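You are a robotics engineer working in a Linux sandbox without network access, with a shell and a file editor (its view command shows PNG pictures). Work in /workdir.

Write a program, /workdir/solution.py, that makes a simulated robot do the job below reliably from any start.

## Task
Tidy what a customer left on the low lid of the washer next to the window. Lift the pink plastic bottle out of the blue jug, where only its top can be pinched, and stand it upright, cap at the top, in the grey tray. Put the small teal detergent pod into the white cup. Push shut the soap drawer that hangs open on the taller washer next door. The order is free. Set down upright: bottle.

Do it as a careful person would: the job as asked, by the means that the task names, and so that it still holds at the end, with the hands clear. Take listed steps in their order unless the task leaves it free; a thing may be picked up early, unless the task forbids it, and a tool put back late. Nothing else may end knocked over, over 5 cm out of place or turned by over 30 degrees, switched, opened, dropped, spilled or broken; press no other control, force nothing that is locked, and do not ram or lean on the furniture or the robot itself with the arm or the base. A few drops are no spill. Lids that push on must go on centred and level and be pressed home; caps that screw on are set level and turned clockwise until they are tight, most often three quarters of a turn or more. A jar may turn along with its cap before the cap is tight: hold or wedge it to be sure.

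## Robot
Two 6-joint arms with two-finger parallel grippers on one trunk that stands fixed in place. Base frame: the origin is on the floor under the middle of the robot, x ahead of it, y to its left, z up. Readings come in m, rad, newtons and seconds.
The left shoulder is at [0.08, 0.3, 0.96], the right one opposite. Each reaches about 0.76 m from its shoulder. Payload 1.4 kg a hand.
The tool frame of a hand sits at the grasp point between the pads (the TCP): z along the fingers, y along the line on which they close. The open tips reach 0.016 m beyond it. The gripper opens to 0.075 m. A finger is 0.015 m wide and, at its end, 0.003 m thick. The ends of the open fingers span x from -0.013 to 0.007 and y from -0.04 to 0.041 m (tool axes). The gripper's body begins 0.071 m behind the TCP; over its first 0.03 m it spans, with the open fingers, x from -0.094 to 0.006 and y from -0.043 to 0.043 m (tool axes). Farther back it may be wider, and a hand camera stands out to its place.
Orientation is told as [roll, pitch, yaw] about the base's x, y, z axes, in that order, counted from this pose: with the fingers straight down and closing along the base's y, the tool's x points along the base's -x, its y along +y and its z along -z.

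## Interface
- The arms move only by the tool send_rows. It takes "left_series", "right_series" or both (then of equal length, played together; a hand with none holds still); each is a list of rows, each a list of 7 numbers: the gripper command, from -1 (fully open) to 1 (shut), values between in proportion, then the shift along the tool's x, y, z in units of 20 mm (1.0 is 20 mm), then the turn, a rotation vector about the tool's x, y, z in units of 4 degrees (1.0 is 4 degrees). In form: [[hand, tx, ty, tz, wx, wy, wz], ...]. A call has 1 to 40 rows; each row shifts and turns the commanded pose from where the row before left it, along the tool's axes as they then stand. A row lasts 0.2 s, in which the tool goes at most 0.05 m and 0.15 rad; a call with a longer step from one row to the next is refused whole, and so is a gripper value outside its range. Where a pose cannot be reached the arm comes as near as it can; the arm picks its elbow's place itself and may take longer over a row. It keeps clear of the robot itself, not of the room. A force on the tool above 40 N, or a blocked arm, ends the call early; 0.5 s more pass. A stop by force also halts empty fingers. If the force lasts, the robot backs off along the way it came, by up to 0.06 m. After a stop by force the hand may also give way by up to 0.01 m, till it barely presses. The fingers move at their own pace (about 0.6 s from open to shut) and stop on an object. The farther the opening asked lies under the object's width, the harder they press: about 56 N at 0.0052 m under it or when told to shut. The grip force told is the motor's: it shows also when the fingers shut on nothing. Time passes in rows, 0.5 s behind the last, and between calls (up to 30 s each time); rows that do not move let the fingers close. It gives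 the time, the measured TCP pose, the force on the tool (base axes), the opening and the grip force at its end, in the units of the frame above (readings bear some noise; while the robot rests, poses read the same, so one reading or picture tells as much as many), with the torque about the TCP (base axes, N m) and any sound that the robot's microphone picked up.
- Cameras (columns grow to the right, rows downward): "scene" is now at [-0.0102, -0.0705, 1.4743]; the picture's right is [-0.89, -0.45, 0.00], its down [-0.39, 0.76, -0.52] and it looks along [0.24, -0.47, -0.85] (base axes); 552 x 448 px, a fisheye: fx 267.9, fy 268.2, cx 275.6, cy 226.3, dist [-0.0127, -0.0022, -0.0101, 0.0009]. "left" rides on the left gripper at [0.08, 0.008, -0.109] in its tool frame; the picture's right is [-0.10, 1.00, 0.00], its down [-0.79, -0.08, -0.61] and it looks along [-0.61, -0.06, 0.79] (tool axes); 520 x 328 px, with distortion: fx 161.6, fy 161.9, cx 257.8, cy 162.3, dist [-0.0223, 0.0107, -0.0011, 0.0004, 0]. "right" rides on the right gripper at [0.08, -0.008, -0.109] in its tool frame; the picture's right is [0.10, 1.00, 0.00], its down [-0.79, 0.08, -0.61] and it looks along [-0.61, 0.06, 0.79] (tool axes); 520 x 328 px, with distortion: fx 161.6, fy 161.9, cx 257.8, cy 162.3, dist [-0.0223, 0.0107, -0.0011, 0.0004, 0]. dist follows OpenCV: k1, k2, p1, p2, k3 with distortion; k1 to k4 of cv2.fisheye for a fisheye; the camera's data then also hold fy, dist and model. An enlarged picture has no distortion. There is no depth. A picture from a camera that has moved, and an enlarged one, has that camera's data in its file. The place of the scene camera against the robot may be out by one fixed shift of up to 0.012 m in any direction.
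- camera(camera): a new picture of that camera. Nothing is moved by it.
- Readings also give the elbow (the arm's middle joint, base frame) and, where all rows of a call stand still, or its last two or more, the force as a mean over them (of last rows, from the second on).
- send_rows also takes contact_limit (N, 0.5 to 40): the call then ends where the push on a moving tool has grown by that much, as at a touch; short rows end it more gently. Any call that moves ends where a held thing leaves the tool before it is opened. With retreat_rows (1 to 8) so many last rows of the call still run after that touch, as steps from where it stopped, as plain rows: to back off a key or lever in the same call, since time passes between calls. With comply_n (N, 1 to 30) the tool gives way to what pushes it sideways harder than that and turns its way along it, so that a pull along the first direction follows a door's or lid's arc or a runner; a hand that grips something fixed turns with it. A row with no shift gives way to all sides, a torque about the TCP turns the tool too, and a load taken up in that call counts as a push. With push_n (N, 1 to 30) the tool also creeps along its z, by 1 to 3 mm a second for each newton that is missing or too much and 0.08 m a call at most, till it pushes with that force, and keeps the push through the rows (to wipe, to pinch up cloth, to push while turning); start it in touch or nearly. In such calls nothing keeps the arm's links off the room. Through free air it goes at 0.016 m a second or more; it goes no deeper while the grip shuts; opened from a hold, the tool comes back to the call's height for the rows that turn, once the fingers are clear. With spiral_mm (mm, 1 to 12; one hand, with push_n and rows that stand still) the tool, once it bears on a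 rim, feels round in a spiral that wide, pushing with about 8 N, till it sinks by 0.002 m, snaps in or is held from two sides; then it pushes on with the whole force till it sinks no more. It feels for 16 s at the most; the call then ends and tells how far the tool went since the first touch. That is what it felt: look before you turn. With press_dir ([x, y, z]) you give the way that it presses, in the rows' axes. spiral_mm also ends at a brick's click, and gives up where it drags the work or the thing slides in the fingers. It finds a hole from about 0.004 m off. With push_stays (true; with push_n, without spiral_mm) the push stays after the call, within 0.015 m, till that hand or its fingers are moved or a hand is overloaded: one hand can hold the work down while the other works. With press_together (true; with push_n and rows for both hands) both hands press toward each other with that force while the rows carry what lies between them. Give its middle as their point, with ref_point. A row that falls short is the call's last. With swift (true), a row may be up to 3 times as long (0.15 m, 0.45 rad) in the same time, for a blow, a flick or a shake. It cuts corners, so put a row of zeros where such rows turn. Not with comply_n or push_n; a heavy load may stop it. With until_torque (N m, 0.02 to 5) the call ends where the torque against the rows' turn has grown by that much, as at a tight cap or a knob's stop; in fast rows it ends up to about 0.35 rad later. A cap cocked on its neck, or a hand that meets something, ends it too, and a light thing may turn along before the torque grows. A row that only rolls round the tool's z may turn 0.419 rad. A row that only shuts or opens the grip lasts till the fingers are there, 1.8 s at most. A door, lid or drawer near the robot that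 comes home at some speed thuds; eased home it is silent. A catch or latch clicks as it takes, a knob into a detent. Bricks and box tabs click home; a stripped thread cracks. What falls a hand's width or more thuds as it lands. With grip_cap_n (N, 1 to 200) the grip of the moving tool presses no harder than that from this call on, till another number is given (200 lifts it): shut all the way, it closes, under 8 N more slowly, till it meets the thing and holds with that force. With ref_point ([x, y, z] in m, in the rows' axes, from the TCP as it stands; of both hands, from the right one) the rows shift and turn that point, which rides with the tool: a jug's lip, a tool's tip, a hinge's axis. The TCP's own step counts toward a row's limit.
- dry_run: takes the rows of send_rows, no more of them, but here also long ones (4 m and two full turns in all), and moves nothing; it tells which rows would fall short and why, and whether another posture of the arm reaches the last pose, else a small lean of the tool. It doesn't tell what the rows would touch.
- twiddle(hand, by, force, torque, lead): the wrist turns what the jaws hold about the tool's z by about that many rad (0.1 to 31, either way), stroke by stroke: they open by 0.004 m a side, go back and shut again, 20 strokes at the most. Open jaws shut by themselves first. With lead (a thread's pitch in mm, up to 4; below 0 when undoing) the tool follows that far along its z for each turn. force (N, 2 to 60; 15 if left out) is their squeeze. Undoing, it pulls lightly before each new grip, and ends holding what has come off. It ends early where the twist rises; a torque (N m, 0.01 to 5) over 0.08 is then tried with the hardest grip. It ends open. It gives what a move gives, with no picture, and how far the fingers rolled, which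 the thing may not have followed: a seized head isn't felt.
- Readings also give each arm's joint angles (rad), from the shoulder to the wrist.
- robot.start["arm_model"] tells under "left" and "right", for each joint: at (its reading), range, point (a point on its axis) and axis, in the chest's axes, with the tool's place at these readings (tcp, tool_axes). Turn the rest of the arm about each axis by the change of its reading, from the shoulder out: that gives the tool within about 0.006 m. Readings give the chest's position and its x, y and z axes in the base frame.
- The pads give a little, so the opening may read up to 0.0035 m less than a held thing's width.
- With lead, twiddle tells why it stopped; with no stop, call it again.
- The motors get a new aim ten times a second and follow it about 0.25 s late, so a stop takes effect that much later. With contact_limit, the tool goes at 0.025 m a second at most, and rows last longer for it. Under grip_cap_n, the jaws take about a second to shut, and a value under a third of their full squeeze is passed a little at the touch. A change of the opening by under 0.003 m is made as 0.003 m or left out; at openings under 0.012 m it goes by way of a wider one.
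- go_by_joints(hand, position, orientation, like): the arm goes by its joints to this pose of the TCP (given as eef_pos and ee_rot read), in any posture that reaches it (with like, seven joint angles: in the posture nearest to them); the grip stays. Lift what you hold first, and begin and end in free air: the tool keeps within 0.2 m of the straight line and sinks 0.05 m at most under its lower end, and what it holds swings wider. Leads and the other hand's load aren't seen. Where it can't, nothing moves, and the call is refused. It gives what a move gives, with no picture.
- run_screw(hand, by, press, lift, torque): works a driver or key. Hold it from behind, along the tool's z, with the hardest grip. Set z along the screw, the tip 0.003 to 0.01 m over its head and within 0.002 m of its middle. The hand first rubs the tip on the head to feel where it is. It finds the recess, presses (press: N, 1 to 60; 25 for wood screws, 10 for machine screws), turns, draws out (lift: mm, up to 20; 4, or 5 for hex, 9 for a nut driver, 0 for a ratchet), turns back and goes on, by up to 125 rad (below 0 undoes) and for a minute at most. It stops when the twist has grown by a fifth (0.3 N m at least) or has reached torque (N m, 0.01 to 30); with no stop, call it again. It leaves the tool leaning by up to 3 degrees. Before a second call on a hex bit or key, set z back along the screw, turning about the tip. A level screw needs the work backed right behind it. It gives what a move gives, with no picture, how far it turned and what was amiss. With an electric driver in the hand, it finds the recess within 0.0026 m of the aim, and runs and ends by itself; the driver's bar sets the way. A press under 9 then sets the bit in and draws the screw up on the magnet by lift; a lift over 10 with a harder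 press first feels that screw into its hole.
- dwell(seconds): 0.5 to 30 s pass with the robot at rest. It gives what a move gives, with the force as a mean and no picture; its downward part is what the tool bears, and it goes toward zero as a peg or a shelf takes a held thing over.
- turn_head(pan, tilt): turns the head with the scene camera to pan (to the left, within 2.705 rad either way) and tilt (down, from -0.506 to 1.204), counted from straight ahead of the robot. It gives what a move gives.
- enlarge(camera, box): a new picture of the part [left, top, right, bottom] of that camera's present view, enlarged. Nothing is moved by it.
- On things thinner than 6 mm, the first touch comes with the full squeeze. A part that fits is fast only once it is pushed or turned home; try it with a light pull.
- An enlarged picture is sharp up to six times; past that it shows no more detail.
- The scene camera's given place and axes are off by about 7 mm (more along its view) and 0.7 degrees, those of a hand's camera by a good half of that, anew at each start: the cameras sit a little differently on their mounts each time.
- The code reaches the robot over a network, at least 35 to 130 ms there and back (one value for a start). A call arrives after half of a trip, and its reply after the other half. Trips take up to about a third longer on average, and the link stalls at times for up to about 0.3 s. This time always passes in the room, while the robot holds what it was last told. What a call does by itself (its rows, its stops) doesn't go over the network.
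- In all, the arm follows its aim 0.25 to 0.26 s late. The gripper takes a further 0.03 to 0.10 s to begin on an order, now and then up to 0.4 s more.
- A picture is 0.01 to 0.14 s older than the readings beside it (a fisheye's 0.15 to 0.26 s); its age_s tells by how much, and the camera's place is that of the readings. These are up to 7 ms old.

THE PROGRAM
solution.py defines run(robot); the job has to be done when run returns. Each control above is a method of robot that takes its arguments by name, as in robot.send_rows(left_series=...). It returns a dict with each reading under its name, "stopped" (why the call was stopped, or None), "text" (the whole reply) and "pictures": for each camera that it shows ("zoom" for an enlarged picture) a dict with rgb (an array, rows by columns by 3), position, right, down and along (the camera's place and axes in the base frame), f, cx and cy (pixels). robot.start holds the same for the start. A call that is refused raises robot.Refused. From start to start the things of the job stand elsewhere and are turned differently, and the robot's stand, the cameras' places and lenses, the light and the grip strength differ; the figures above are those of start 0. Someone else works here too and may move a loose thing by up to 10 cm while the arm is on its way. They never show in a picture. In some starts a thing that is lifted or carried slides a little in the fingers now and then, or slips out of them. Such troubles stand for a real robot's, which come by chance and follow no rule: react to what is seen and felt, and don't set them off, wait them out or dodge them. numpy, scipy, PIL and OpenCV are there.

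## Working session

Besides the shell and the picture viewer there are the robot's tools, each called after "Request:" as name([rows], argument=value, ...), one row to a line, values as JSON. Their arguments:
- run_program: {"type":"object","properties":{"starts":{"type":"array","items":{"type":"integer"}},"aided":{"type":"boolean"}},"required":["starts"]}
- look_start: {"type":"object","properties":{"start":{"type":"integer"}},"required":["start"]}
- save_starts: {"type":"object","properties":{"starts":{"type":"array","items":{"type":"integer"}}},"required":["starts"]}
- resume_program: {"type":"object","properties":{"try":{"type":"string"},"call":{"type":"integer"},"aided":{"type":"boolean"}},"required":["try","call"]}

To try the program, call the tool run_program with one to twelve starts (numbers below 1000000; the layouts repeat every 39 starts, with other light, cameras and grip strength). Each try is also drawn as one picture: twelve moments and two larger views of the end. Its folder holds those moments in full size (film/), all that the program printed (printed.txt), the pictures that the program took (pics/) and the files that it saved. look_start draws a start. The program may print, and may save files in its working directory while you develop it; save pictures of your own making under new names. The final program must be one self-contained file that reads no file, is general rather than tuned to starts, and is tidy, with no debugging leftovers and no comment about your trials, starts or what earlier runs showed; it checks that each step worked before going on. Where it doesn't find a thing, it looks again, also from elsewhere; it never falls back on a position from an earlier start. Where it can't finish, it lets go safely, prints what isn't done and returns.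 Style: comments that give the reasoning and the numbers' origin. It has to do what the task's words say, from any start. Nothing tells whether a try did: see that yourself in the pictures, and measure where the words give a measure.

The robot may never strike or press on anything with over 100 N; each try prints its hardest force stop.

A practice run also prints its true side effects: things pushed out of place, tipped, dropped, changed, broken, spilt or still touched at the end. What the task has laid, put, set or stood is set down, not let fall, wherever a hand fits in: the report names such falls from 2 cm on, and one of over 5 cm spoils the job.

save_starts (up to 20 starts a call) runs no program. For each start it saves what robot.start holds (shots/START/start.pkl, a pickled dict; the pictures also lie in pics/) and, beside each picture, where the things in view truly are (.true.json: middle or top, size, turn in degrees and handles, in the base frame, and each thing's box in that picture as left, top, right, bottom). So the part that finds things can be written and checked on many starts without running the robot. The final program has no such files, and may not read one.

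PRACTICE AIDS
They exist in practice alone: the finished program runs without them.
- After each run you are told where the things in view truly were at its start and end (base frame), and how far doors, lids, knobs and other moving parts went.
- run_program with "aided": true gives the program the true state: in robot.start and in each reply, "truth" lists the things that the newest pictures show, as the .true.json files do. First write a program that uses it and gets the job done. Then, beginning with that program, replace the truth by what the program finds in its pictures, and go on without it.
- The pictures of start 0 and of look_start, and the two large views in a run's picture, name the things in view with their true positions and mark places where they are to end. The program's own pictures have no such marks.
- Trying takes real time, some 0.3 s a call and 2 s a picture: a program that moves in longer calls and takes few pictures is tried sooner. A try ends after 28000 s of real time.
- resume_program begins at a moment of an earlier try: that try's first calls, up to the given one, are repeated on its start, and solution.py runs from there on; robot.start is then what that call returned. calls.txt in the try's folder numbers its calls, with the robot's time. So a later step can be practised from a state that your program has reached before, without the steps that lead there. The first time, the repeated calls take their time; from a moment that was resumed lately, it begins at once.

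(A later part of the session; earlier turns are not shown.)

```bash
cd /workdir/dev; cat src/f_job.py; cat hook.py rep.sh build.py
```

```text
# ---------------------------------------------------------------------------------------------
# The job

# The pod is soft: squashed to this width it presses back with 3 N, ten times its weight.
POD_PINCH, POD_GRIP, CAP_GRIP = 0.028, 8, 45
LID_MIDDLE = np.array([0.12, 0.02, 0.96])
LOOSE_THINGS = ("jug", "tray", "bottle", "cup", "pod")  # the large first: they hide the small
TRIES = 5


class Job:
    def __init__(self, robot):
        self.robot = robot
        self.things = {}  # where each thing is known to be; what a hand holds is not among them
        self.base = self.find_washers()
        self.arms = [Arm(robot, side, self.base, self.things) for side in ("left", "right")]
        self.head_place = self.base.point(robot.start["pictures"]["scene"]["position"])
        self.head_angles = None
        self.parked = set()
        self.pod_in_cup = False

    # Looking

    def find_washers(self):
        base = locate_robot(self.robot.start["pictures"]["scene"])
        for pan in (-0.4, 0.3, -1.1, 1.0):
            if base is None:
                self.robot.turn_head(pan=pan, tilt=0.7)
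                base = locate_robot(self.robot.camera(camera="scene")["pictures"]["scene"])
        if base is None:
            raise Trouble("the washers are not to be seen")
        return base

    def bodies(self):
        return [*self.things.values(), *(arm.held() for arm in self.arms if arm.load)]

    def head_look(self, target):
        """An enlarged, corrected head picture of what lies around a point."""
        ray = (target - self.head_place) @ self.base.axes
        angles = float(bearing(ray)), float(np.arctan2(-ray[2], np.hypot(*ray[:2])))
        if angles != self.head_angles:
            self.robot.turn_head(pan=angles[0], tilt=angles[1])
            self.head_angles = angles
        # 130 pixels to each side are 28 degrees, which takes in the whole lid.
        whole = self.robot.start["pictures"]["scene"]
        box = [int(whole[key]) + half for half in (-130, 130) for key in ("cx", "cy")]
        view = head_view(self.robot.enlarge(camera="scene", box=box)["pictures"]["zoom"], self.base)
        view.robot_depth = view.depth_map([cloud for arm in self.arms for cloud in arm.clouds()])
        if not align(view, [WASHERS], 0.015, 0.012):
            raise Trouble("the head doesn't make out the washers")
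        return view

    def hand_view(self, arm, picture):
        """A hand's picture with the tool frame as its carrier, as far as that is known yet."""
        view = View(picture, *arm.read_pose)
        view.place, view.axes = arm.pose()
        if arm.lens_shift is not None:
            view.mount_place += arm.lens_shift
            view.robot_depth = view.depth_map([view.point(cloud) for cloud in arm.hand_clouds()])
        return view

    def measure_lens(self, arm):
        """Each camera sits a few mm off its nominal place; the fingers' edges in its picture tell."""
        picture = self.robot.enlarge(camera=arm.side, box=[110, 100, 410, 290])["pictures"]["zoom"]
        view = self.hand_view(arm, picture)
        view.place, view.axes = np.zeros(3), np.eye(3)
        edges = [straight_edge(start, end, outward * np.sign(start[1]) * Y, [1, 1, 1], 6)
                 for rim, outward in ((FINGER_TOP, -1), (FINGER_BOTTOM, 1))
                 for line in fingers(rim, arm.gap) for start, end in zip(line, line[1:])]
        edges = np.vstack(edges)
        shifts = grid(steps(0.009, 0.001), steps(0.009, 0.001), steps(0.012, 0.003)) @ view.mount_axes.T
        scores = edge_score(view, edges - np.pad(shifts, ((0, 0), (0, 9)))[:, None], 2, view.image)
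        view.place = shifts[(scores.mean(1) - 0.01 * dot(shifts, shifts) / 0.004 ** 2).argmax()]
        fit([view], [Body("fingers", edges=edges)], {view: [0.002] * 3 + [0] * 3}, (4, 3, 2))
        arm.lens_shift = view.place

    def look(self, arm, shift=0.005, swing=0.015, target=None):
        """Corrects what is known of a hand's pose, and of its target, by the hand's camera.

        Gives the view, or None if it shows too little that is known.
        """
        view = self.hand_view(arm, self.robot.camera(camera=arm.side)["pictures"][arm.side])
        if arm.load:
            if arm.load.name == "bottle":
                self.check_hold(arm, copy.copy(view))
            view.robot_depth = view.depth_map(arm.held().clouds())
        # All things serve as landmarks; the head knows better than a far hand where they stand.
        standing = [body if name == target else copy.copy(body) for name, body in self.things.items()]
        if not align(view, [WASHERS, *standing], shift, swing):
            return None
        spreads = {body: resting_spread(body.name, 0.002) for body in standing}
        fit([view], [WASHERS, *standing], {view: np.repeat([shift, swing], 3), **spreads}, (4, 3, 3))
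        arm.correct(view.place, view.axes)
        return view

    def check_hold(self, arm, view):
        """Finds how the bottle hangs in the fingers: it can slide on their faces and swing."""
        view.place, view.axes = np.zeros(3), np.eye(3)
        trials = []
        for slide, swing in grid([0, 0.004, 0.008], steps(0.16, 0.08)):
            bottle = copy.copy(arm.load)
            guess = np.r_[-slide * bottle.axes[:, 2], swing * Y]
            bottle.nudge(guess)
            fit([view], [bottle], {bottle: [0.004, 0.001, 0.004, 0.01, 0.08, 0.01]}, (8, 5, 3), moved=guess)
            trials.append((agreement(view, bottle, [])[1], bottle))
        found, bottle = max(trials, key=lambda trial: trial[0])
        if found > max(agreement(view, arm.load, [])[1] + 0.1, 0.6):
            arm.load = bottle

    def watch_bottle(self, arm, view):
        """Corrects a hand's pose by where the head sees its bottle; raised, it sees no landmarks."""
        bottle = arm.held()
        fit([view], [bottle], {bottle: np.repeat([0.006, 0.025], 3)}, (10, 8, 5, 3, 3), self.bodies())
        shown, found = agreement(view, bottle, self.bodies())
        if shown > 0.4 and found > 0.6:
            axes = bottle.axes @ arm.load.axes.T
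            arm.correct(bottle.place - axes @ arm.load.place, axes)

    def review(self, view, names=LOOSE_THINGS, enough=0.78):
        """Checks things against a picture, and seeks those that are unknown or not in their place.

        Gives the names of those that it shows to be gone but doesn't find elsewhere.
        """
        gone = []
        for name in names:
            if name not in self.things and name not in self.missing():
                continue
            shown, found = (agreement(view, self.things[name], self.bodies())
                            if name in self.things else (1, 0))
            if shown < 0.25 or found > enough:
                continue
            body = (search_bottle(view, self.bodies()) if name == "bottle"
                    else search(view, name, self.bodies()))
            if body and agreement(view, body, self.bodies())[1] > found + 0.1:
                self.things[name] = body
            elif found < 0.5 and name in self.things:
                gone.append(name)
        return gone

    def survey(self):
        view = self.head_look(LID_MIDDLE)
        for arm in self.arms:
            if arm.load and arm.load.name == "bottle":
                self.watch_bottle(arm, view)
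        return view, self.review(view)

    def missing(self):
        known = [body.name for body in self.bodies()] + ["pod"] * self.pod_in_cup
        return [name for name in LOOSE_THINGS if name not in known]

    def scout(self):
        """Seeks what the head can't see with the hands' cameras, from high over both ends of the lid."""
        for arm, y in itertools.product(self.arms[::-1], (0.0, 0.15, -0.15)):
            place = np.array([0.03, arm.pivot[1] + y, LID + CAP_TOP + 0.06])
            axes = hand_axes(bearing(LID_MIDDLE + [0.05, -0.1, 0] - place), 0.5)
            posture, possible = arm.solve(place, axes)
            if self.missing() and possible and arm.clearance(posture) > ENOUGH_ROOM:
                self.call_up(arm)
                arm.travel(place, axes)
                view = self.look(arm, 0.008, 0.025)
                if view:
                    self.review(view, self.missing())

    def take_stock(self):
        """Looks at everything with the arms out of the way; gives the steps that are left."""
        for arm in self.arms:
            self.park(arm)
        if not self.drawer_is_shut():
            self.things["drawer"] = (search_drawer(self.head_look(DRAWER_SHUT + [0, 0.04, 0.12]))
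                                     or Body("drawer", DRAWER_SHUT - 0.15 * X))
        for name in self.survey()[1]:
            del self.things[name]
        if self.missing():
            self.scout()
        done = {"drawer": self.drawer_is_shut(), "pod": self.pod_in_cup,
                "bottle": self.bottle_is_in_tray()}
        return [name for name in done if not done[name]]

    def need(self, *names):
        missing = [name for name in names if name not in self.things]
        if missing:
            raise Trouble("not found: " + ", ".join(missing))

    # Moving

    def park(self, arm):
        """Draws the arm in, turned so that it hides as little as may be from the head."""
        if arm.side in self.parked:
            return
        way = bearing(self.base.axes[:, 0]) + arm.sign * np.arange(0, 2.1, 0.25)
        places = arm.pivot + 0.25 * heading(way) + 0.05 * Z
        axes = hand_axes(way, 0.7)
        postures = arm.solve(places, axes)[0]
        sights = np.vstack([grid([0, 0.15], np.linspace(-0.33, 0.33, 8), [LID]),
                            grid([-0.14, 0], [0.36, 0.48, 0.6], [0.75, 0.9])])
        rays = unit(sights - self.head_place)
        parts = np.concatenate([arm.chain(postures)[2], places[:, None]], 1) - self.head_place
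        passing = np.linalg.norm(np.cross(parts[:, :, None], rays), axis=-1).min(1)
        hidden = ramp(-passing, -0.14, -0.06).mean(1)
        cramped = ramp(-arm.clearance(postures), -0.06, 0)
        best = np.argmin(hidden + cramped + 0.005 * np.arange(len(way)))
        arm.travel(places[best], axes[best])
        self.parked.add(arm.side)

    def call_up(self, arm):
        """Parks the other arm; at its first use, measures this one's errors well clear of all."""
        for other in self.arms:
            if other is not arm:
                self.park(other)
        self.parked.discard(arm.side)
        if arm.lens_shift is None:
            way = arm.way_to(LID_MIDDLE)
            far = np.clip((-0.13 - arm.pivot[0]) / np.cos(way), 0.28, 0.5)
            arm.grip(FULL_OPEN)
            arm.travel(arm.pivot + far * heading(way) + 0.1 * Z, hand_axes(way, 0.75))
            self.measure_lens(arm)
            # Unmeasured, a hand may be off by 6 degrees and, with the head's error, by 3 cm.
            if not self.look(arm, 0.015, 0.05):
                arm.lens_shift = None
                raise Trouble(f"the {arm.side} hand doesn't make out the washers")

    def confirm(self, arm, target, shift, swing):
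        """Looks with the hand, and makes sure of its target; tells whether that has been moved."""
        known = self.things.get(target)
        view = self.look(arm, shift, swing, target)
        if arm.load and arm.load.name == "bottle":
            gone = self.survey()[1]
        elif view is None:
            raise Trouble(f"the {arm.side} hand doesn't make out what is before it")
        else:
            gone = self.review(view, [target] if target in LOOSE_THINGS else [], 0.5)
        if target in gone:
            raise Trouble(f"the {target} is not where it was")
        return self.things.get(target) is not known

    def close_in(self, arm, target, plan):
        """Takes the hand along the path that plan() gives, up to just short of its goal.

        Gives the path from the goal on. The target is a thing's name, or None for a bare place.
        """
        looked = False
        for _ in range(6):
            path = plan()
            if path.places is None:
                raise Trouble(f"the {arm.side} arm has no way to the {target or 'lid'}")
            place, axes = arm.pose()
            if (not looked or np.linalg.norm(path.places[0] - place) > 0.04
                    or np.linalg.norm(turn_vector(axes.T @ path.axes[0])) > 0.25):
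                arm.travel(path.places[0], path.axes[0], 0.1 if arm.load else 0.15)
                # Things may have been moved while the arm was on its way.
                self.survey()
                self.confirm(arm, target, 0.008, 0.025)
                looked = True
                continue
            arm.way_out = path.places[0], path.axes[0]
            kept_to = self.keeping_to(arm, target, path)
            for index in (GOAL - 2, GOAL - 1):
                arm.glide(*kept_to()[index])
                if self.confirm(arm, target, 0.003, 0.01):
                    self.back_out(arm)
                    break
            else:
                return kept_to()[GOAL:]
        raise Trouble(f"the {arm.side} arm finds no steady way to the {target or 'lid'}")

    def keeping_to(self, arm, target, path):
        """A function that gives a path's poses as later looks place the target and the load."""
        aim = self.things.get(target, WASHERS)
        place, load = aim.place, arm.load or WASHERS

        def poses():
            now = arm.load or WASHERS
            axes = path.axes @ load.axes @ now.axes.T
            return list(zip(path.places + aim.place - place + path.axes @ load.place - axes @ now.place,
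                            axes))
        return poses

    def back_out(self, arm):
        pose, arm.way_out = arm.way_out, None
        if pose:
            arm.glide(*pose, within=0.01)

    def take(self, arm, name, way_on):
        """Shuts the fingers on a thing and lifts it along the rest of the path."""
        arm.glide(*way_on[0])
        arm.grip(*((POD_PINCH, POD_GRIP) if name == "pod" else (0, CAP_GRIP)))
        if not arm.holds() or arm.gap > 2 * CAP_RADIUS + 0.004:
            raise Trouble(f"the fingers shut to {arm.gap:.3f} m and don't hold the {name}")
        arm.note_held(self.things.pop(name))
        arm.way_out = way_on[-1]
        for pose in way_on[1:]:
            arm.glide(*pose, within=0.003)
        arm.way_out = None

    def release(self, arm, way_on):
        """Lets go and draws the hand back; gives the thing as it was let go."""
        if arm.load.name == "pod":
            arm.glide(*way_on[0])
        body, arm.load = arm.held(), None
        arm.grip(POD_OPENING if body.name == "pod" else CAP_OPENING)
        arm.way_out = way_on[-1]
        arm.glide(*way_on[2], 0.04, 0.004)
        self.back_out(arm)
        return body

    def stand_bottle(self, arm, target, spots):
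        way_on = self.close_in(arm, target, lambda: plan_lowering(arm, *spots()))
        # Aimed a little too low and with no lead, the soft arm sinks till the floor bears the weight.
        place, axes = way_on[0]
        arm.follow([arm.solve(place - 0.005 * Z, axes)[0]], 0.025)
        self.look(arm, 0.003, 0.01)
        foot = self.release(arm, way_on).place
        self.things["bottle"] = Body("bottle", [*foot[:2], floor_under(foot, self.bodies())])

    def put_down(self, arm, taker):
        """Sets what a hand holds on a free place of the lid, in reach of the arm that is to go on."""
        if arm.load.name == "bottle":
            self.stand_bottle(arm, None, lambda: free_spots(self.things, taker))
            return
        feet, margins = free_spots(self.things, taker)
        pods = [Body("pod", feet[index]) for index in best_few(margins, feet, 0.04, 8)]
        pod = max(pods, key=lambda pod: min(plan_pod_grasp(each, pod).worth for each in (arm, taker)))
        self.release(arm, self.close_in(arm, None, lambda: plan_pod_grasp(arm, pod)))

    def recover(self):
        """Frees the hands and draws them out, and forgets where things were."""
        for arm in self.arms:
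            if not arm.load and arm.holds():
                arm.grip(POD_OPENING)
            self.back_out(arm)
            if arm.load:
                self.put_down(arm, arm)
            self.park(arm)
        for name in LOOSE_THINGS:
            self.things.pop(name, None)

    # The three steps

    def drawer_is_shut(self):
        return "drawer" in self.things and self.things["drawer"].place[0] > DRAWER_SHUT[0] - 0.003

    def shut_drawer(self):
        arm = max(self.arms, key=lambda arm: plan_push(arm).worth)
        self.call_up(arm)
        arm.grip(0, 20)
        home, axes = self.close_in(arm, "drawer", lambda: plan_push(arm))[-1]
        arm.glide(home - 0.012 * X, axes, 0.04, 0.005)
        # The last bit goes slowly, till the catch has clicked or the washer stops the drawer.
        for force in (28, 36):
            arm.command([arm.leading(arm.solve(home + OVERSHOOT * X, axes)[0])], 0.015, contact_limit=force)
            if "click" in arm.heard:
                break
        arm.way_out = home - 0.07 * X, axes
        self.back_out(arm)
        # Whether it is shut is for the head to say; till then it is taken to be a little open.
        self.things["drawer"].place = DRAWER_SHUT - 0.01 * X

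    def put_pod_in_cup(self):
        self.need("pod", "cup")
        pod = self.things["pod"]
        grasps = {arm: plan_pod_grasp(arm, pod).worth for arm in self.arms}
        releases = {arm: plan_pod_release(arm).worth for arm in self.arms}
        arm = max(self.arms, key=lambda arm: (min(grasps[arm], releases[arm]), grasps[arm]))
        self.call_up(arm)
        arm.grip(POD_OPENING)
        self.take(arm, "pod", self.close_in(arm, "pod", lambda: plan_pod_grasp(arm, self.things["pod"])))
        if np.isinf(releases[arm]):
            self.put_down(arm, max(releases, key=releases.get))
            return
        self.release(arm, self.close_in(arm, "cup", lambda: plan_pod_release(arm)))
        views = [self.look(arm, target="cup")]
        self.park(arm)
        views.append(self.survey()[0])
        seen = [shows_pod(view, self.things["cup"], self.bodies()) for view in views if view]
        self.pod_in_cup = any(seen) and "pod" not in self.things

    def bottle_is_in_tray(self):
        if "bottle" not in self.things or "tray" not in self.things:
            return False
        local = (self.things["bottle"].place - self.things["tray"].place) @ self.things["tray"].axes
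        return np.all(np.abs(local[:2]) < TRAY_HALF - BOTTLE_RADIUS + 0.008)

    def move_bottle(self):
        self.need("bottle", "tray")
        options = [(plan_bottle(arm, *tray_spots(self.things)).worth, arm, None) for arm in self.arms]
        # Where no arm reaches both the bottle and the tray well, one sets it down for the other.
        if max(option[0] for option in options) < 0.008:
            options += [(plan_bottle(arm, *free_spots(self.things, other)).worth - 0.012, arm, other)
                        for arm, other in (self.arms, self.arms[::-1])]
        _, arm, taker = max(options, key=lambda option: option[0])

        def spots():
            return free_spots(self.things, taker) if taker else tray_spots(self.things)

        self.call_up(arm)
        arm.grip(CAP_OPENING)
        self.take(arm, "bottle", self.close_in(arm, "bottle", lambda: plan_bottle(arm, *spots())))
        self.confirm(arm, None, 0.005, 0.015)
        self.stand_bottle(arm, None if taker else "tray", spots)

    def work(self):
        """Does what is left, again and again; gives the names of what is left in the end."""
        steps = {"drawer": self.shut_drawer, "pod": self.put_pod_in_cup, "bottle": self.move_bottle}
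        for arm in self.arms:
            way = arm.way_to(arm.pose()[0])
            arm.glide(arm.pivot + 0.25 * heading(way) + 0.05 * Z, hand_axes(way, 0.7), 0.15, 0.02)
        left, tried, upset = list(steps), collections.Counter(), False
        for _ in range(len(steps) * TRIES + 1):
            try:
                if upset:
                    self.recover()
                upset = False
                left = self.take_stock()
                # A step that has failed waits its turn: another may clear its way.
                name = min(left, key=tried.__getitem__, default=None)
                if name is None or tried[name] == TRIES:
                    break
                tried[name] += 1
                steps[name]()
            except Trouble as trouble:
                print(f"Starting afresh: {trouble}.")
                upset = True
        for arm in self.arms:
            self.park(arm)
        return left


def run(robot):
    left = Job(robot).work()
    print("Not done: " + ", ".join(left) if left else "All done.")
"""dev only: records calls, snapshots of looks and a text log"""
import pickle,copy,time,traceback,numpy as np
from truth import SH,frame
def body_d(b): return (b.name,b.place.copy(),b.axes.copy())
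def view_d(v):
    d={k:copy.deepcopy(x) for k,x in v.__dict__.items() if k not in('image','robot_depth','edge_maps')}
    d['image']=v.image.astype(np.uint8); d['robot_depth']=v.robot_depth.astype(np.float16); return d
class Rec:
    def __init__(s,robot,log): s._r=robot; s.start=robot.start; s.Refused=robot.Refused; s.calls=[]; s.log=log; s.T={}; s.note(robot.start); s.t=0; s.last=robot.start
    def note(s,r):
        for t in r.get('truth',[]) or []:
            n=SH.get(t['name'],t['name']); o=s.T.get(n); s.T[n]=t
            if o and n in('jug','cup','tray') and np.linalg.norm(np.subtract(o['centre'],t['centre']))>0.004: s.log('   TRUTH',n,np.round(1e3*np.subtract(t['centre'],o['centre'])),t.get('tilt'))
            if o and n in('pod','bottle') and abs(o['centre'][2]-t['centre'][2])<0.003 and t['centre'][2]<(0.92 if n=='pod' else 1.011) and np.linalg.norm(np.subtract(o['centre'],t['centre']))>0.008: s.log('   TRUTH',n,np.round(1e3*np.subtract(t['centre'],o['centre'])),t.get('tilt'))
    def __getattr__(s,name):
        f=getattr(s._r,name)
        def call(**k):
            r=f(**k); s.calls.append((name,k,r)); s.note(r); s.t=r.get('time',s.t)
            if name in('send_rows','dwell'): s.last=r
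            tx=r.get('text','')
            extra=[l for l in tx.split('\n') if l and 'joints allow' not in l and not l.split(':')[0].startswith(('left_','right_','time','chest','head pan','truth'))] if name in('send_rows','dwell') else []
            if extra: s.log('   text:',' | '.join(extra)[:400])
            return r
        return call
def wrap(G):
    def run(robot):
        np.set_printoptions(precision=4,suppress=True,linewidth=220)
        out=open('log.txt','w'); snaps=[]; st={}
        def log(*a): print('%3d %6.1f'%(len(rec.calls),rec.t),*a,file=out,flush=True)
        rec=Rec(robot,log); F=None
        try: F=frame(rec.T)
        except Exception: pass
        Job,Arm=G['Job'],G['Arm']; saved=[]
        def patch(C,n,mk):
            if hasattr(C,n): f=getattr(C,n); saved.append((C,n,f)); setattr(C,n,mk(f))
        def tw(n):
            if F and n in rec.T and 'centre' in rec.T[n]: return F[0].T@(np.array(rec.T[n]['centre'])-F[1])
        HALF=dict(jug=.065,cup=.0425,tray=.03,pod=.0095,bottle=.0995)
        def report(job,view,tag):
            B=job.bodies(); o=[]
            for b in B+[G['WASHERS']]:
                sh,fo=G['agreement'](view,b,B); t=tw(b.name); e=''
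                if t is not None and b.name in HALF: e=' e'+str(np.round(1e3*(b.point([0,0,HALF[b.name]])-t)).astype(int))
                if b.name=='drawer': e=' open %.0f'%(1e3*(G['DRAWER_SHUT'][0]-b.place[0]))
                if sh>0.02: o.append('%s %.0f/%.0f%s'%(b.name[:4],100*sh,100*fo,e))
            log('#%d'%len(snaps),tag,'; '.join(o))
            snaps.append(dict(tag=tag,view=view_d(view),bodies=[body_d(b) for b in B],held=[a.load.name for a in job.arms if a.load],T=copy.deepcopy(rec.T),F=F,call=len(rec.calls),pre=st.pop('pre',None)))
        def mk_hv(f):
            def g(self,arm,pic):
                v=f(self,arm,pic); st['view']=v; st['pre']=dict(place=v.place.copy(),axes=v.axes.copy(),bodies=[body_d(b) for b in self.bodies()],gap=arm.gap,side=arm.side); return v
            return g
        def mk_look(f):
            def g(self,arm,*a,**k):
                p0,A0=arm.pose()
                try: return f(self,arm,*a,**k)
                finally:
                    log('look',arm.side,a,'%.2f'%getattr(G['align'],'last',0),'d',np.round(1e3*(arm.pose()[0]-p0),1),np.degrees(G['turn_vector'](A0.T@arm.pose()[1])).round(1),'off',np.degrees(arm.offsets).round(1),np.round(1e3*arm.shift).astype(int),*(['load',np.round(1e3*arm.load.hinge,1),np.degrees(np.arctan2(arm.load.axes[[2,1],2],-arm.load.axes[0,2])).round(1)] if arm.load else []))
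                    report(self,st['view'],arm.side)
            return g
        def mk_lens(f):
            def g(self,arm):
                f(self,arm); log('lens',arm.side,arm.lens_shift); snaps.append(dict(tag='lens',view=view_d(st['view']),bodies=[],gap=arm.gap,call=len(rec.calls)))
            return g
        def mk_head(f):
            def g(self,*a,**k):
                v=f(self,*a,**k); st['head']=v; st['pre']=dict(bodies=[body_d(b) for b in self.bodies()]); return v
            return g
        def mk_survey(f):
            def g(self,*a,**k):
                r=f(self,*a,**k); report(self,r[0],'head'); return r
            return g
        def logged(n,fmt):
            f=G[n]
            def g(*a,**k):
                G['search'].last=None; G['shows_pod'].last=None; r=f(*a,**k); log('  ',n,fmt(a,r)); return r
            G[n]=g; gsaved.append((n,f))
        gsaved=[]
        def sfmt(a,r):
            l=G['search'].last or getattr(gsaved[0][1],'last',None)
            return '%s %s %s'%(a[1] if isinstance(a[1],str) else '', 'ok' if r else 'NONE', l and '%.2f %s'%(l[0],l[1].place.round(3)))
        logged('search',sfmt); logged('search_bottle',sfmt); logged('shows_pod',lambda a,r:(r,G['shows_pod'].last))
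        logged('search_drawer',lambda a,r:r and ('open %.1f'%(1e3*(G['DRAWER_SHUT'][0]-r.place[0])),G['agreement'](a[0],r,[])))
        def mk_watch(f):
            def g(self,arm,view):
                p0,A0=arm.pose(); f(self,arm,view); log('   watch d',np.round(1e3*(arm.pose()[0]-p0),1),np.degrees(G['turn_vector'](A0.T@arm.pose()[1])).round(1),'tilt %.1f'%np.degrees(np.arccos(min(1,arm.held().axes[2,2]))),'true',rec.T['bottle'].get('tilt') if 'bottle' in rec.T else None)
            return g
        def mk_move(n):
            def mk(f):
                def g(self,*a,**k):
                    c=len(rec.calls); t=time.process_time()
                    try: return f(self,*a,**k)
                    finally:
                        p,A=self.pose(); lead=self.pose(self.aim)[0]-p
                        err=np.round(1e3*(p-a[0]),1) if n in('travel','glide') else ''
                        log(' ',n,self.side,'n%d'%(len(rec.calls)-c),'at',p.round(3),'p%.0f'%np.degrees(np.arccos(-A[2,2])),'b%.2f'%self.posture[2],'err',err,'lead',np.round(1e3*lead).astype(int),'F',self.force.round(0),'gap',self.gap,rec.last.get(self.side+'_finger_force'))
                return g
            return mk
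        patch(Job,'hand_view',mk_hv); patch(Job,'look',mk_look); patch(Job,'measure_lens',mk_lens); patch(Job,'head_look',mk_head)
        patch(Job,'survey',mk_survey); patch(Job,'watch_bottle',mk_watch)
        for n in('travel','glide','grip'): patch(Arm,n,mk_move(n))
        def mk_step(n):
            def mk(f):
                def g(self,*a,**k):
                    log('==',n)
                    try: return f(self,*a,**k)
                    except Exception as e: log('!!',repr(e)); raise
                return g
            return mk
        for n in('shut_drawer','put_pod_in_cup','move_bottle','recover','scout','put_down','stand_bottle'): patch(Job,n,mk_step(n))
        try: RUN(rec)
        except Exception: log(traceback.format_exc()); print(traceback.format_exc()[-600:])
        finally:
            for C,n,f in saved: setattr(C,n,f)
            for n,f in gsaved: G[n]=f
            pickle.dump(snaps,open('snaps.pkl','wb'))
            pickle.dump(dict(start={k:v for k,v in robot.start.items()},calls=[(n,k,{a:b for a,b in r.items() if a!='pictures'}) for n,k,r in rec.calls]),open('calls.pkl','wb'))
    RUN=G['run']
    return run
# short report of the newest runs: rep.sh prefix
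for d in /workdir/runs/$1*; do echo "## $(basename $d): $(tr '\n' ' ' < $d/printed.txt | cut -c1-${2:-400})"; grep -E 'TRUTH|text:|Traceback|Error' $d/log.txt | grep -v 'changed by as much' | sed 's/  */ /g' | cut -c1-130 | head -${3:-8}; done
import glob,sys
src=''.join(open(f).read() for f in sorted(glob.glob('/workdir/dev/src/*.py'))).rstrip()+'\n'
open('/workdir/dev/sol.py','w').write(src)
if 'dev' in sys.argv: open('/workdir/solution.py','w').write(src+"\n\nimport sys\nsys.path.insert(0,'/workdir/dev')\nimport hook\nrun=hook.wrap(globals())\n")
if 'final' in sys.argv: open('/workdir/solution.py','w').write(src)
```

```bash
cd /workdir/dev; ls -la ../runs/012_*/ | head -70; bash rep.sh 012; cut -c1-230 ../runs/012_start0/log.txt | head -150
```

```text
../runs/012_start0/:
total 3836
drwxr-xr-x  2 agent agent    4096 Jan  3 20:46 .
drwxr-xr-x 20 agent agent    4096 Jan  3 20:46 ..
-rw-r--r--  1 agent agent 2376993 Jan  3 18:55 calls.pkl
-rw-r--r--  1 agent agent    3121 Jan  1  1970 calls.txt
-rw-r--r--  1 agent agent 1428924 Jan  1  1970 film.png
-rw-r--r--  1 agent agent   19782 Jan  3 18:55 log.txt
-rw-r--r--  1 agent agent     343 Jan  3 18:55 printed.txt
-rw-r--r--  1 agent agent   79523 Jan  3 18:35 solution.py

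../runs/012_start11/:
total 3916
drwxr-xr-x  2 agent agent    4096 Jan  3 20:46 .
drwxr-xr-x 20 agent agent    4096 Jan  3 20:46 ..
-rw-r--r--  1 agent agent 2387625 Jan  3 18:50 calls.pkl
-rw-r--r--  1 agent agent    2947 Jan  1  1970 calls.txt
-rw-r--r--  1 agent agent 1501542 Jan  1  1970 film.png
-rw-r--r--  1 agent agent   18123 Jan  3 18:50 log.txt
-rw-r--r--  1 agent agent     166 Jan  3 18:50 printed.txt
-rw-r--r--  1 agent agent   79523 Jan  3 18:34 solution.py

../runs/012_start18/:
total 4160
drwxr-xr-x  2 agent agent    4096 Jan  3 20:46 .
drwxr-xr-x 20 agent agent    4096 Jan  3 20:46 ..
-rw-r--r--  1 agent agent 2636671 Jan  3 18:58 calls.pkl
-rw-r--r--  1 agent agent    4057 Jan  1  1970 calls.txt
-rw-r--r--  1 agent agent 1497329 Jan  1  1970 film.png
-rw-r--r--  1 agent agent   20820 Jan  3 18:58 log.txt
-rw-r--r--  1 agent agent      46 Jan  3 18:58 printed.txt
-rw-r--r--  1 agent agent   79523 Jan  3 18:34 solution.py

../runs/012_start33/:
total 4016
drwxr-xr-x  2 agent agent    4096 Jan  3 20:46 .
drwxr-xr-x 20 agent agent    4096 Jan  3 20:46 ..
-rw-r--r--  1 agent agent 2462188 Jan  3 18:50 calls.pkl
-rw-r--r--  1 agent agent    3170 Jan  1  1970 calls.txt
-rw-r--r--  1 agent agent 1525818 Jan  1  1970 film.png
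-rw-r--r--  1 agent agent   16414 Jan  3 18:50 log.txt
-rw-r--r--  1 agent agent      10 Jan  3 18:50 printed.txt
-rw-r--r--  1 agent agent   79523 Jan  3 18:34 solution.py

../runs/012_start4/:
total 43320
drwxr-xr-x  2 agent agent     4096 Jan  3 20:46 .
drwxr-xr-x 20 agent agent     4096 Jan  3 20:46 ..
-rw-r--r--  1 agent agent  2434478 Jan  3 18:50 calls.pkl
-rw-r--r--  1 agent agent     2974 Jan  1  1970 calls.txt
-rw-r--r--  1 agent agent  1444091 Jan  1  1970 film.png
-rw-r--r--  1 agent agent    15315 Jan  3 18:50 log.txt
-rw-r--r--  1 agent agent       10 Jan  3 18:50 printed.txt
-rw-r--r--  1 agent agent 40358741 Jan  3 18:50 snaps.pkl
-rw-r--r--  1 agent agent    79523 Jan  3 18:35 solution.py

../runs/012_start8/:
total 43276
drwxr-xr-x  2 agent agent     4096 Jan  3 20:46 .
drwxr-xr-x 20 agent agent     4096 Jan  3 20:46 ..
-rw-r--r--  1 agent agent  2396070 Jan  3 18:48 calls.pkl
-rw-r--r--  1 agent agent     2818 Jan  1  1970 calls.txt
-rw-r--r--  1 agent agent  1454035 Jan  1  1970 film.png
-rw-r--r--  1 agent agent    15094 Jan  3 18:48 log.txt
-rw-r--r--  1 agent agent       10 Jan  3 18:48 printed.txt
-rw-r--r--  1 agent agent 40345832 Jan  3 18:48 snaps.pkl
-rw-r--r--  1 agent agent    79523 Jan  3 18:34 solution.py
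## 012_start0: Starting afresh: not found: cup. Starting afresh: the right hand doesn't make out what is before it. Starting afresh: the pod is not where it was. Starting afresh: the right arm was stopped: stopped in row 1 (right hand): the held thing left the tool; the commanded pose is now the measured one. Starting afresh: not found: pod. Not done: pod 
 50 108.6 TRUTH jug [-5. 4. 0.] 0
 88 174.0 TRUTH cup [ 83. -45. 0.] 0
131 244.7 text: stopped in row 1 (right hand): the held thing left the tool; the commanded pose is now the measured one
## 012_start11: Starting afresh: the left arm has no way to the pod. Starting afresh: not found: pod. Starting afresh: not found: pod. Starting afresh: not found: pod. Not done: pod 
111 184.9 TRUTH cup [ 1. -4. 0.] 0
112 192.1 text: stopped in row 1 (right hand): the held thing left the tool; the commanded pose is now the measured one
113 192.1 TRUTH pod [-10. -1. 1.] None
## 012_start18: Starting afresh: not found: bottle. All done. 
 58 110.6 text: stopped in row 1 (right hand): the held thing left the tool; the commanded pose is now the measured one
## 012_start33: All done. 
 59 113.1 text: stopped in row 1 (right hand): the held thing left the tool; the commanded pose is now the measured one
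 92 146.6 TRUTH cup [-4. -2. 0.] 0
## 012_start4: All done. 
 54 100.0 text: stopped in row 1 (right hand): the held thing left the tool; the commanded pose is now the measured one
## 012_start8: All done. 
 55 103.0 text: stopped in row 1 (right hand): the held thing left the tool; the commanded pose is now the measured one
102 157.8 TRUTH jug [-4. -1. 0.] 0
  1    2.8   glide left n1 at [-0.542  0.635  1.01 ] p40 b1.97 err [ 0.5  2.2 -0.2] lead [-1 -2  0] F [1. 2. 2.] gap 0.075 0.1
  2    5.3   glide right n1 at [-0.16   0.166  1.01 ] p40 b1.97 err [-0.   0.3  0.4] lead [0 0 0] F [ 2. -0.  2.] gap 0.075 0.0
  3    6.3   travel left n1 at [-0.54   0.632  1.01 ] p40 b1.97 err [0.7 1.4 0.2] lead [-1 -1  0] F [-0.  2.  1.] gap 0.075 0.0
  4   10.8   travel right n1 at [-0.183 -0.173  1.01 ] p40 b1.98 err [-0.3  0.6  0.4] lead [ 0 -1  0] F [-1.  1. -2.] gap 0.075 0.0
  6   12.6    search_drawer ('open 99.9', (1.0, np.float32(0.7872282)))
  8   14.9    search jug ok 0.73 [ 0.122 -0.063  0.905]
  8   14.9    search tray ok 0.81 [0.082 0.148 0.905]
  8   14.9    search_bottle  ok 0.54 [ 0.122 -0.063  0.909]
  8   14.9    search cup NONE 0.12 [ 0.234 -0.134  0.905]
  8   14.9    search pod ok 0.90 [ 0.121 -0.213  0.905]
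  8   14.9 #0 head draw 91/68 open 100; jug 80/95 e[-1  1  0]; tray 100/77 e[-1  1  0]; bott 30/55 e[-1  1  1]; pod 100/86 e[1 0 0]; wash 54/90
  8   14.9 == scout
  8   14.9 == shut_drawer
  9   20.9   grip left n1 at [-0.54   0.632  1.01 ] p40 b1.97 err  lead [-1 -1  0] F [0. 1. 2.] gap 0.075 0.1
 10   27.0   travel left n1 at [-0.293  0.241  1.062] p43 b0.92 err [0.  2.5 2. ] lead [ 0 -2 -2] F [-3.  3. -3.] gap 0.075 0.1
 11   27.0 lens left [ 0.0016  0.0017 -0.0003]
 12   27.0 look left (0.015, 0.05) 0.77 d [8.1 8.  1. ] [-0.5 -0.8  5.8] off [-0.1  0.1 -0.  -0.8  0.5  5.7] [ 3  5 -1]
 12   27.0 #2 left draw 8/56 open 100; jug 38/82 e[-1  1  0]; tray 91/74 e[-1  1  0]; bott 30/55 e[-1  1  1]; pod 88/79 e[1 0 0]; wash 52/81
 13   37.5   grip left n1 at [-0.285  0.247  1.062] p44 b0.92 err  lead [ 0 -1 -1] F [ 1. -0.  1.] gap 0.0001 0.0
 15   43.3   travel left n2 at [-0.187  0.427  0.84 ] p70 b1.82 err [-0.3  0.8 -0.6] lead [ 0  1 -4] F [-3. -0.  2.] gap 0.0001 0.1
 16   43.3    search_bottle  ok 0.50 [ 0.122 -0.062  0.909]
 16   43.3    search cup NONE 0.15 [ 0.028 -0.169  0.905]
 16   43.3 #3 head draw 65/73 open 100; jug 82/96 e[-1  1  0]; tray 100/83 e[-1  1  0]; bott 30/53 e[-1  1  1]; pod 100/92 e[1 0 0]; wash 54/90
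 17   43.3 look left (0.008, 0.025, 'drawer') 0.78 d [-3.6 -6.2  3. ] [0.5 0.1 0.2] off [-0.4 -0.6  1.1 -0.7  0.2  5.8] [4 1 2]
 17   43.3 #4 left draw 98/90 open 99; jug 38/53 e[-1  1  0]; tray 100/59 e[-1  1  0]; bott 21/51 e[-1  1  1]; pod 100/26 e[1 0 0]; wash 58/93
 18   49.2   glide left n1 at [-0.153  0.427  0.841] p70 b1.66 err [-0.3  1.4  0.5] lead [ 1  0 -4] F [-3. -0.  1.] gap 0.0001 0.0
 19   49.2 look left (0.003, 0.01, 'drawer') 0.75 d [-0.4  0.4 -0.4] [-0.1  0.2 -0. ] off [-0.3 -0.6  1.2 -0.5  0.3  5.8] [4 1 2]
 19   49.2 #5 left draw 96/80 open 98; jug 40/50 e[-1  1  0]; tray 100/55 e[-1  1  0]; bott 20/57 e[-1  1  1]; pod 100/20 e[1 0 0]; wash 52/93
 20   52.8   glide left n1 at [-0.14   0.425  0.841] p70 b1.58 err [-0.8 -0.5  0.6] lead [ 1  1 -5] F [-8.  1.  2.] gap 0.0 0.0
 21   52.8 look left (0.003, 0.01, 'drawer') 0.73 d [ 0.2  1.7 -0.3] [-0.1 -0.  -0.1] off [-0.2 -0.6  1.2 -0.5  0.3  5.7] [4 2 2]
 21   52.8 #6 left draw 95/85 open 97; jug 42/60 e[-1  1  0]; tray 100/52 e[-1  1  0]; bott 19/52 e[-1  1  1]; pod 100/20 e[1 0 0]; wash 49/91
 22   59.9   glide left n1 at [-0.047  0.426  0.84 ] p71 b1.01 err [-0.1 -0.1 -0.4] lead [ 1  1 -5] F [-13.   0.   3.] gap 0.0 0.1
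 23   62.5    text: heard: click | stopped in row 10 (left hand): the force on the tool changed by as much as was asked; the commanded pose now lies on the row's line, as far along as the tool got
 24   64.8   glide left n1 at [-0.103  0.428  0.831] p72 b1.40 err [ 2.5  2.3 -8.6] lead [-2 -2  9] F [ 5.  0. -3.] gap 0.0001 0.1
 27   73.4   travel left n3 at [-0.538  0.633  1.012] p40 b1.97 err [-1.  -0.   0.1] lead [ 2 -1 12] F [ 2. -0.  3.] gap 0.0001 0.1
 29   75.0    search_drawer ('open -1.2', (1.0, np.float32(0.8798658)))
 31   77.2    search_bottle  ok 0.54 [ 0.122 -0.063  0.909]
 31   77.2    search cup NONE 0.13 [ 0.026 -0.17   0.905]
 31   77.2 #7 head draw 100/71 open -1; jug 80/98 e[-1  1  0]; tray 100/82 e[-1  1  0]; bott 30/57 e[-1  1  1]; pod 100/94 e[1 0 0]; wash 54/90
 31   77.2 == scout
 31   77.2 == put_pod_in_cup
 31   77.2 !! Trouble('not found: cup')
 31   77.2 == recover
 32   77.2    search jug ok 0.75 [ 0.121 -0.062  0.905]
 32   77.2    search tray ok 0.82 [0.082 0.148 0.905]
 32   77.2    search_bottle  ok 0.55 [ 0.121 -0.062  0.909]
 32   77.2    search cup NONE 0.10 [0.186 0.168 0.909]
 32   77.2    search pod ok 0.99 [ 0.121 -0.214  0.905]
 32   77.2 #8 head draw 100/70 open -1; jug 83/96 e[-2  1  0]; tray 100/78 e[-1  1  0]; bott 30/56 e[-2  1  1]; pod 100/95 e[ 0 -1  1]; wash 54/89
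 32   77.2 == scout
 32   77.2 == move_bottle
 33   84.5   grip right n1 at [-0.183 -0.173  1.01 ] p40 b1.98 err  lead [ 0 -1  0] F [ 1.  1. -0.] gap 0.075 0.0
 34   87.8   travel right n1 at [-0.076  0.013  1.058] p43 b1.75 err [-1.1 -1.8 -1.8] lead [1 2 2] F [-0. -1. -2.] gap 0.075 0.1
 35   87.8 lens right [-0.0079  0.0005  0.0065]
 36   87.8 look right (0.015, 0.05) 0.87 d [ 3.  -7.4  0.8] [ 0.7  0.1 -0.7] off [-0.3  0.2 -0.1  0.1 -0.5 -0.9] [ 2 -4  1]
 36   87.8 #10 right draw 20/51 open -1; jug 72/91 e[-2  1  0]; tray 95/83 e[-1  1  0]; bott 18/78 e[-2  1  1]; pod 100/71 e[ 0 -1  1]; wash 30/98
 37   90.5   grip right n1 at [-0.073  0.006  1.059] p43 b1.75 err  lead [1 1 2] F [-2. -0. -1.] gap 0.0601 0.0
 39   94.1   travel right n2 at [ 0.04  -0.051  1.125] p70 b1.75 err [ 0.3 -0.6  1.5] lead [ 2 -2 -3] F [-1. -1.  1.] gap 0.0601 0.1
 40   94.1    search tray ok 0.86 [0.082 0.156 0.905]
 40   94.1    search cup NONE 0.14 [ 0.191 -0.001  0.905]
 40   94.1 #11 head draw 100/77 open -1; jug 30/78 e[-2  1  0]; tray 100/83 e[0 9 0]; wash 43/87
 41   94.1 look right (0.008, 0.025, 'bottle') 0.84 d [ 2.8  5.9 -1.5] [0.  0.5 0.8] off [ 0.9 -0.1 -0.1  0.6 -1.6  0.3] [ 7 -4  0]
 41   94.1 #12 right jug 25/73 e[-2  1  0]; tray 10/36 e[0 9 0]; bott 37/66 e[-2  1  1]; wash 27/97
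 43  102.6   glide right n2 at [ 0.095 -0.059  1.104] p70 b1.68 err [ 0.9 -0.9  0.5] lead [ 3 -2  2] F [1. 1. 0.] gap 0.0601 0.1
 44  102.6 look right (0.003, 0.01, 'bottle') 0.87 d [-1.1  0.4 -1.3] [ 0.1 -0.   0.1] off [ 0.9  0.  -0.   0.5 -1.8  0.4] [ 5 -3  0]
 44  102.6 #13 right jug 22/58 e[-2  1  0]; bott 37/70 e[-2  1  1]; wash 23/99
 46  105.3   glide right n2 at [ 0.115 -0.062  1.096] p70 b1.64 err [ 0.6 -1.  -0.1] lead [ 4 -2  5] F [-3.  1. -3.] gap 0.0601 0.1
 47  105.3 look right (0.003, 0.01, 'bottle') 0.86 d [ 0.2 -0.5  0.4] [ 0.1  0.1 -0. ] off [ 0.9 -0.  -0.   0.7 -1.8  0.4] [ 6 -3  0]
 47  105.3 #14 right jug 20/55 e[-2  1  0]; bott 38/69 e[-2  1  1]; wash 20/99
 48  106.9   glide right n1 at [ 0.123 -0.062  1.093] p70 b1.62 err [-0.3  0.3  0.3] lead [ 5 -2  4] F [-6.  0. -3.] gap 0.0601 0.0
 49  108.6   grip right n1 at [ 0.124 -0.063  1.095] p70 b1.62 err  lead [ 4 -1  3] F [-3.  0. -1.] gap 0.0348 44.8
 50  108.6    TRUTH jug [-5.  4.  0.] 0
 54  113.2   glide right n5 at [ 0.124 -0.061  1.106] p70 b1.57 err [ 0.9  1.2 -1.8] lead [ 5 -2 36] F [ 4. -1. -3.] gap 0.0348 44.5
 57  116.5   glide right n3 at [ 0.122 -0.063  1.148] p70 b1.40 err [-1.5 -0.4  2.6] lead [ 6 -3 25] F [-4.  1. -4.] gap 0.0348 44.2
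 58  118.3   glide right n1 at [ 0.123 -0.063  1.189] p70 b1.18 err [ 0.4 -0.3 -1.2] lead [ 5 -3 26] F [-3.  1. -7.] gap 0.0348 44.7
 59  120.4   glide right n1 at [ 0.123 -0.062  1.245] p70 b0.78 err [-0.2  0.7  1.8] lead [ 3 -3 23] F [ -5.   2. -10.] gap 0.0348 44.3
 60  120.4 look right (0.005, 0.015, None) 0.86 d [0. 0. 0.] [0. 0. 0.] off [ 0.9 -0.  -0.   0.7 -1.8  0.4] [ 6 -3  0] load [-3.   0.4 -3.9] [-19.9  -0.3]
 60  120.4 #15 right wash 6/100
 61  120.4    watch d [0. 0. 0.] [0. 0. 0.] tilt 0.8 true 1
 61  120.4    search tray ok 0.91 [0.081 0.147 0.905]
 61  120.4    search cup NONE 0.12 [0.19  0.179 0.905]
 61  120.4 #16 head draw 100/71 open -1; jug 42/92 e[1 1 0]; tray 100/88 e[-2  0  0]; bott 34/96 e[-3  3  1]; wash 45/89
 61  120.4 == stand_bottle
 63  134.1   travel right n2 at [0.093 0.159 1.179] p70 b1.26 err [-0.9 -0.1 -0.8] lead [ 8  2 21] F [ 1. -0. -1.] gap 0.0348 44.6
 64  134.1    watch d [ 2.7 -1.6  2.3] [-0.  -0.4 -0. ] tilt 0.3 true 0
 64  134.1    search tray ok 0.81 [0.082 0.156 0.905]
 64  134.1    search cup NONE 0.23 [ 0.08  -0.301  0.905]
 64  134.1 #17 head draw 100/77 open -1; tray 62/87 e[0 9 0]; bott 42/70 e[-1  1  2]; wash 22/84
 65  134.1 look right (0.008, 0.025, 'tray') 0.93 d [ 3.2 -1.4 -2.3] [-0.3  0.1 -0.1] off [ 0.5 -0.3  0.3  0.4 -1.2  0.1] [12 -5  0] load [-3.   0.4 -3.9] [-19.9  -0.3]
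 65  134.1 #18 right wash 9/93
 66  134.1    watch d [ 0.8 -0.2 -1.1] [-0.4 -0.6  1.4] tilt 1.5 true 0
 66  134.1    search cup NONE 0.23 [ 0.085 -0.297  0.905]
 66  134.1 #19 head draw 100/76 open -1; tray 68/86 e[0 9 0]; bott 45/80 e[ 3  2 -1]; wash 22/85
 70  144.3   glide right n4 at [0.096 0.168 1.126] p70 b1.50 err [ 0.2 -0.1  1.3] lead [ 3  0 35] F [ 0. -1. -6.] gap 0.0348 44.4
 71  144.3 look right (0.003, 0.01, 'tray') 0.97 d [-2.9 -0.2  1.5] [ 0.7  0.4 -1.1] off [ 0.5 -0.2  0.4  0.2 -1.6  0.5] [ 9 -5  0] load [-3.   0.4 -3.9] [-19.9  -0.3]
 71  144.3 #20 right wash 13/98
 72  144.3    watch d [0. 0. 0.] [0. 0. 0.] tilt 1.4 true 2
 72  144.3    search cup NONE 0.36 [ 0.077 -0.308  0.905]
 72  144.3 #21 head draw 100/78 open -1; tray 56/86 e[0 9 0]; bott 20/65 e[ 0 -2  0]; wash 25/92
 75  149.1   glide right n3 at [0.095 0.168 1.104] p70 b1.61 err [-0.3 -0.4  0.7] lead [ 7  0 27] F [ 1. -0. -0.] gap 0.0348 44.5
 76  149.1 look right (0.003, 0.01, 'tray') 0.93 d [-2.5  2.8  0.8] [-0.1  0.3 -0.4] off [ 0.7 -0.2  0.4  0.5 -1.6  0.1] [ 7 -3  2] load [-3.   0.4 -3.9] [-19.9  -0.3]
 76  149.1 #22 right wash 15/94
 77  149.1    watch d [0. 0. 0.] [0. 0. 0.] tilt 0.5 true 1
 77  149.1    search tray ok 0.67 [0.08  0.152 0.905]
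 77  149.1    search cup ok 0.48 [ 0.074 -0.309  0.905]
 77  149.1 #23 head draw 100/73 open -1; tray 53/78 e[0 9 0]; cup 81/58 e[-2 -3 -1]; bott 15/62 e[-2 -1  1]; wash 27/92
 79  157.8 look right (0.003, 0.01) 0.97 d [-1.1  1.2  1.5] [ 0.1 -0.1  0. ] off [ 0.7 -0.3  0.4  0.3 -1.8  0.2] [ 6 -2  3] load [-3.   0.4 -3.9] [-19.9  -0.3]
 79  157.8 #24 right wash 16/97
 80  159.6   grip right n1 at [0.092 0.172 1.095] p70 b1.65 err  lead [ 2 -2 -4] F [-0. -0. -0.] gap 0.0598 0.1
 83  163.1   glide right n3 at [0.067 0.157 1.102] p69 b1.71 err [-1.2 -1.  -3.2] lead [ 0 -1  7] F [ 1. -1. -1.] gap 0.0598 0.0
 84  165.4   glide right n1 at [0.019 0.139 1.134] p71 b1.75 err [2.5 1.1 8.8] lead [-2 -3 -2] F [2. 0. 2.] gap 0.0598 0.0
 85  170.4   travel right n1 at [-0.175 -0.176  1.015] p40 b1.97 err [ 1.8 -0.7  2.7] lead [-2  1 -3] F [3. 1. 0.] gap 0.0598 0.1
 86  170.4    search tray ok 0.93 [0.083 0.147 0.905]
 86  170.4 #25 head draw 100/70 open -1; jug 100/97 e[1 1 0]; tray 78/91 e[0 1 0]; pod 72/99 e[ 0 -1  1]; bott 60/89 e[-3  0  0]; wash 53/90
 86  170.4 == put_pod_in_cup
 87  174.0   grip right n1 at [-0.176 -0.176  1.016] p40 b1.97 err  lead [-2  1 -3] F [ 1. -0.  2.] gap 0.0638 0.1
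 88  174.0    TRUTH cup [ 83. -45.   0.] 0
 90  180.3   travel right n3 at [ 0.118 -0.211  0.992] p38 b0.96 err [ 0.2 -0.4 -2. ] lead [5 0 0] F [-4.  1. -2.] gap 0.0638 0.0
 91  180.3 #26 head draw 100/73 open -1; jug 100/95 e[1 1 0]; tray 78/88 e[0 1 0]; bott 60/86 e[-3  0  0]; wash 52/90
 92  180.3 look right (0.008, 0.025, 'pod') 0.56 d [0. 0. 0.] [0. 0. 0.] off [ 0.7 -0.3  0.4  0.3 -1.8  0.2] [ 6 -2  3]
 92  180.3 #27 right jug 25/65 e[1 1 0]; pod 100/38 e[ 0 -1  1]; cup 91/2 e[-95 -20  -1]; wash 10/41
 92  180.3 !! Trouble("the right hand doesn't make out what is before it")
 92  180.3 == recover
 93  187.0   travel right n1 at [-0.176 -0.175  1.013] p40 b1.97 err [0.7 0.2 0.6] lead [-1  0 -1] F [ 3. -1.  3.] gap 0.0638 0.0
 94  187.0    search jug ok 1.05 [ 0.12  -0.063  0.905]
 94  187.0    search tray ok 0.70 [0.082 0.148 0.905]
 94  187.0    search bottle ok 0.64 [0.092 0.17  0.909]
 94  187.0    search_bottle  ok 0.64 [0.092 0.17  0.909]
 94  187.0    search cup ok 0.81 [ 0.169 -0.29   0.905]
 94  187.0    search pod ok 1.01 [ 0.121 -0.214  0.905]
 94  187.0 #28 head draw 100/70 open -1; jug 100/100 e[-1  0  0]; tray 78/93 e[-1  1  0]; bott 58/88 e[-2 -1  0]; cup 65/83 e[ 0 -2  0]; pod 72/97 e[ 1 -1  0]; wash 53/90
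 94  187.0 == put_pod_in_cup
 95  192.2   grip right n1 at [-0.177 -0.175  1.013] p40 b1.97 err  lead [0 0 0] F [ 2. -1.  2.] gap 0.0638 0.0
 98  198.6   travel right n3 at [ 0.121 -0.211  0.993] p38 b0.94 err [ 2.3 -0.2 -0.1] lead [ 2 -1 -1] F [-6.  2. -3.] gap 0.0638 0.1
 99  198.6 #29 head draw 100/72 open -1; jug 100/99 e[-1  0  0]; tray 78/92 e[-1  1  0]; bott 59/86 e[-2 -1  0]; wash 52/90
100  198.6 look right (0.008, 0.025, 'pod') 0.89 d [-1.4 -1.8 -6.5] [-0.1  0.6 -0.1] off [ 0.6  0.6  0.1  0.9 -1.3  0.1] [ 3 -2  2]
100  198.6 #30 right jug 23/83 e[-1  0  0]; cup 81/77 e[ 0 -2  0]; pod 100/94 e[ 0 -1  0]; wash 10/99
102  202.2   glide right n2 at [ 0.117 -0.211  0.948] p35 b1.01 err [-0.8  0.2 -0.5] lead [ 3  1 -6] F [ 2. -0.  1.] gap 0.0638 0.0
103  202.2 look right (0.003, 0.01, 'pod') 0.87 d [ 0.2  0.3 -1.2] [-0.2 -0.1  0.2] off [ 0.5  0.6  0.1  0.6 -1.1  0.2] [ 2 -2  1]
103  202.2 #31 right jug 22/77 e[-1  0  0]; cup 75/88 e[ 0 -2  0]; pod 100/74 e[ 0 -1  0]; wash 8/100
110  208.8   glide right n7 at [ 0.116 -0.212  0.928] p33 b1.01 err [-1.4 -1.  -2.8] lead [ 4 -1 10] F [ 8. -3. -0.] gap 0.0638 0.1
111  208.8 look right (0.003, 0.01, 'pod') 0.76 d [ 0.9  2.4 -2.1] [-0.2  0.2  0.2] off [ 0.6  0.7  0.2  0.8 -0.9  0.5] [ 3 -1  0]
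111  208.8 #32 right jug 20/99 e[-1  0  0]; cup 66/84 e[ 0 -2  0]; pod 100/48 e[ 1 -1  1]; wash 6/100
111  208.8    search pod ok 0.61 [ 0.119 -0.213  0.905]
111  208.8 !! Trouble('the pod is not where it was')
111  208.8 == recover
112  213.4   glide right n1 at [ 0.119 -0.209  0.994] p39 b0.94 err [1.4 1.9 0.3] lead [ 1 -2 10] F [-3.  1. -4.] gap 0.0638 0.1
113  217.9   travel right n1 at [-0.181 -0.174  1.01 ] p40 b1.97 err [-0.3  0.8  0.4] lead [ 0 -1  0] F [2. 0. 3.] gap 0.0638 0.1
114  217.9    search jug ok 1.04 [ 0.12  -0.063  0.905]
114  217.9    search tray ok 0.69 [0.082 0.148 0.905]
```

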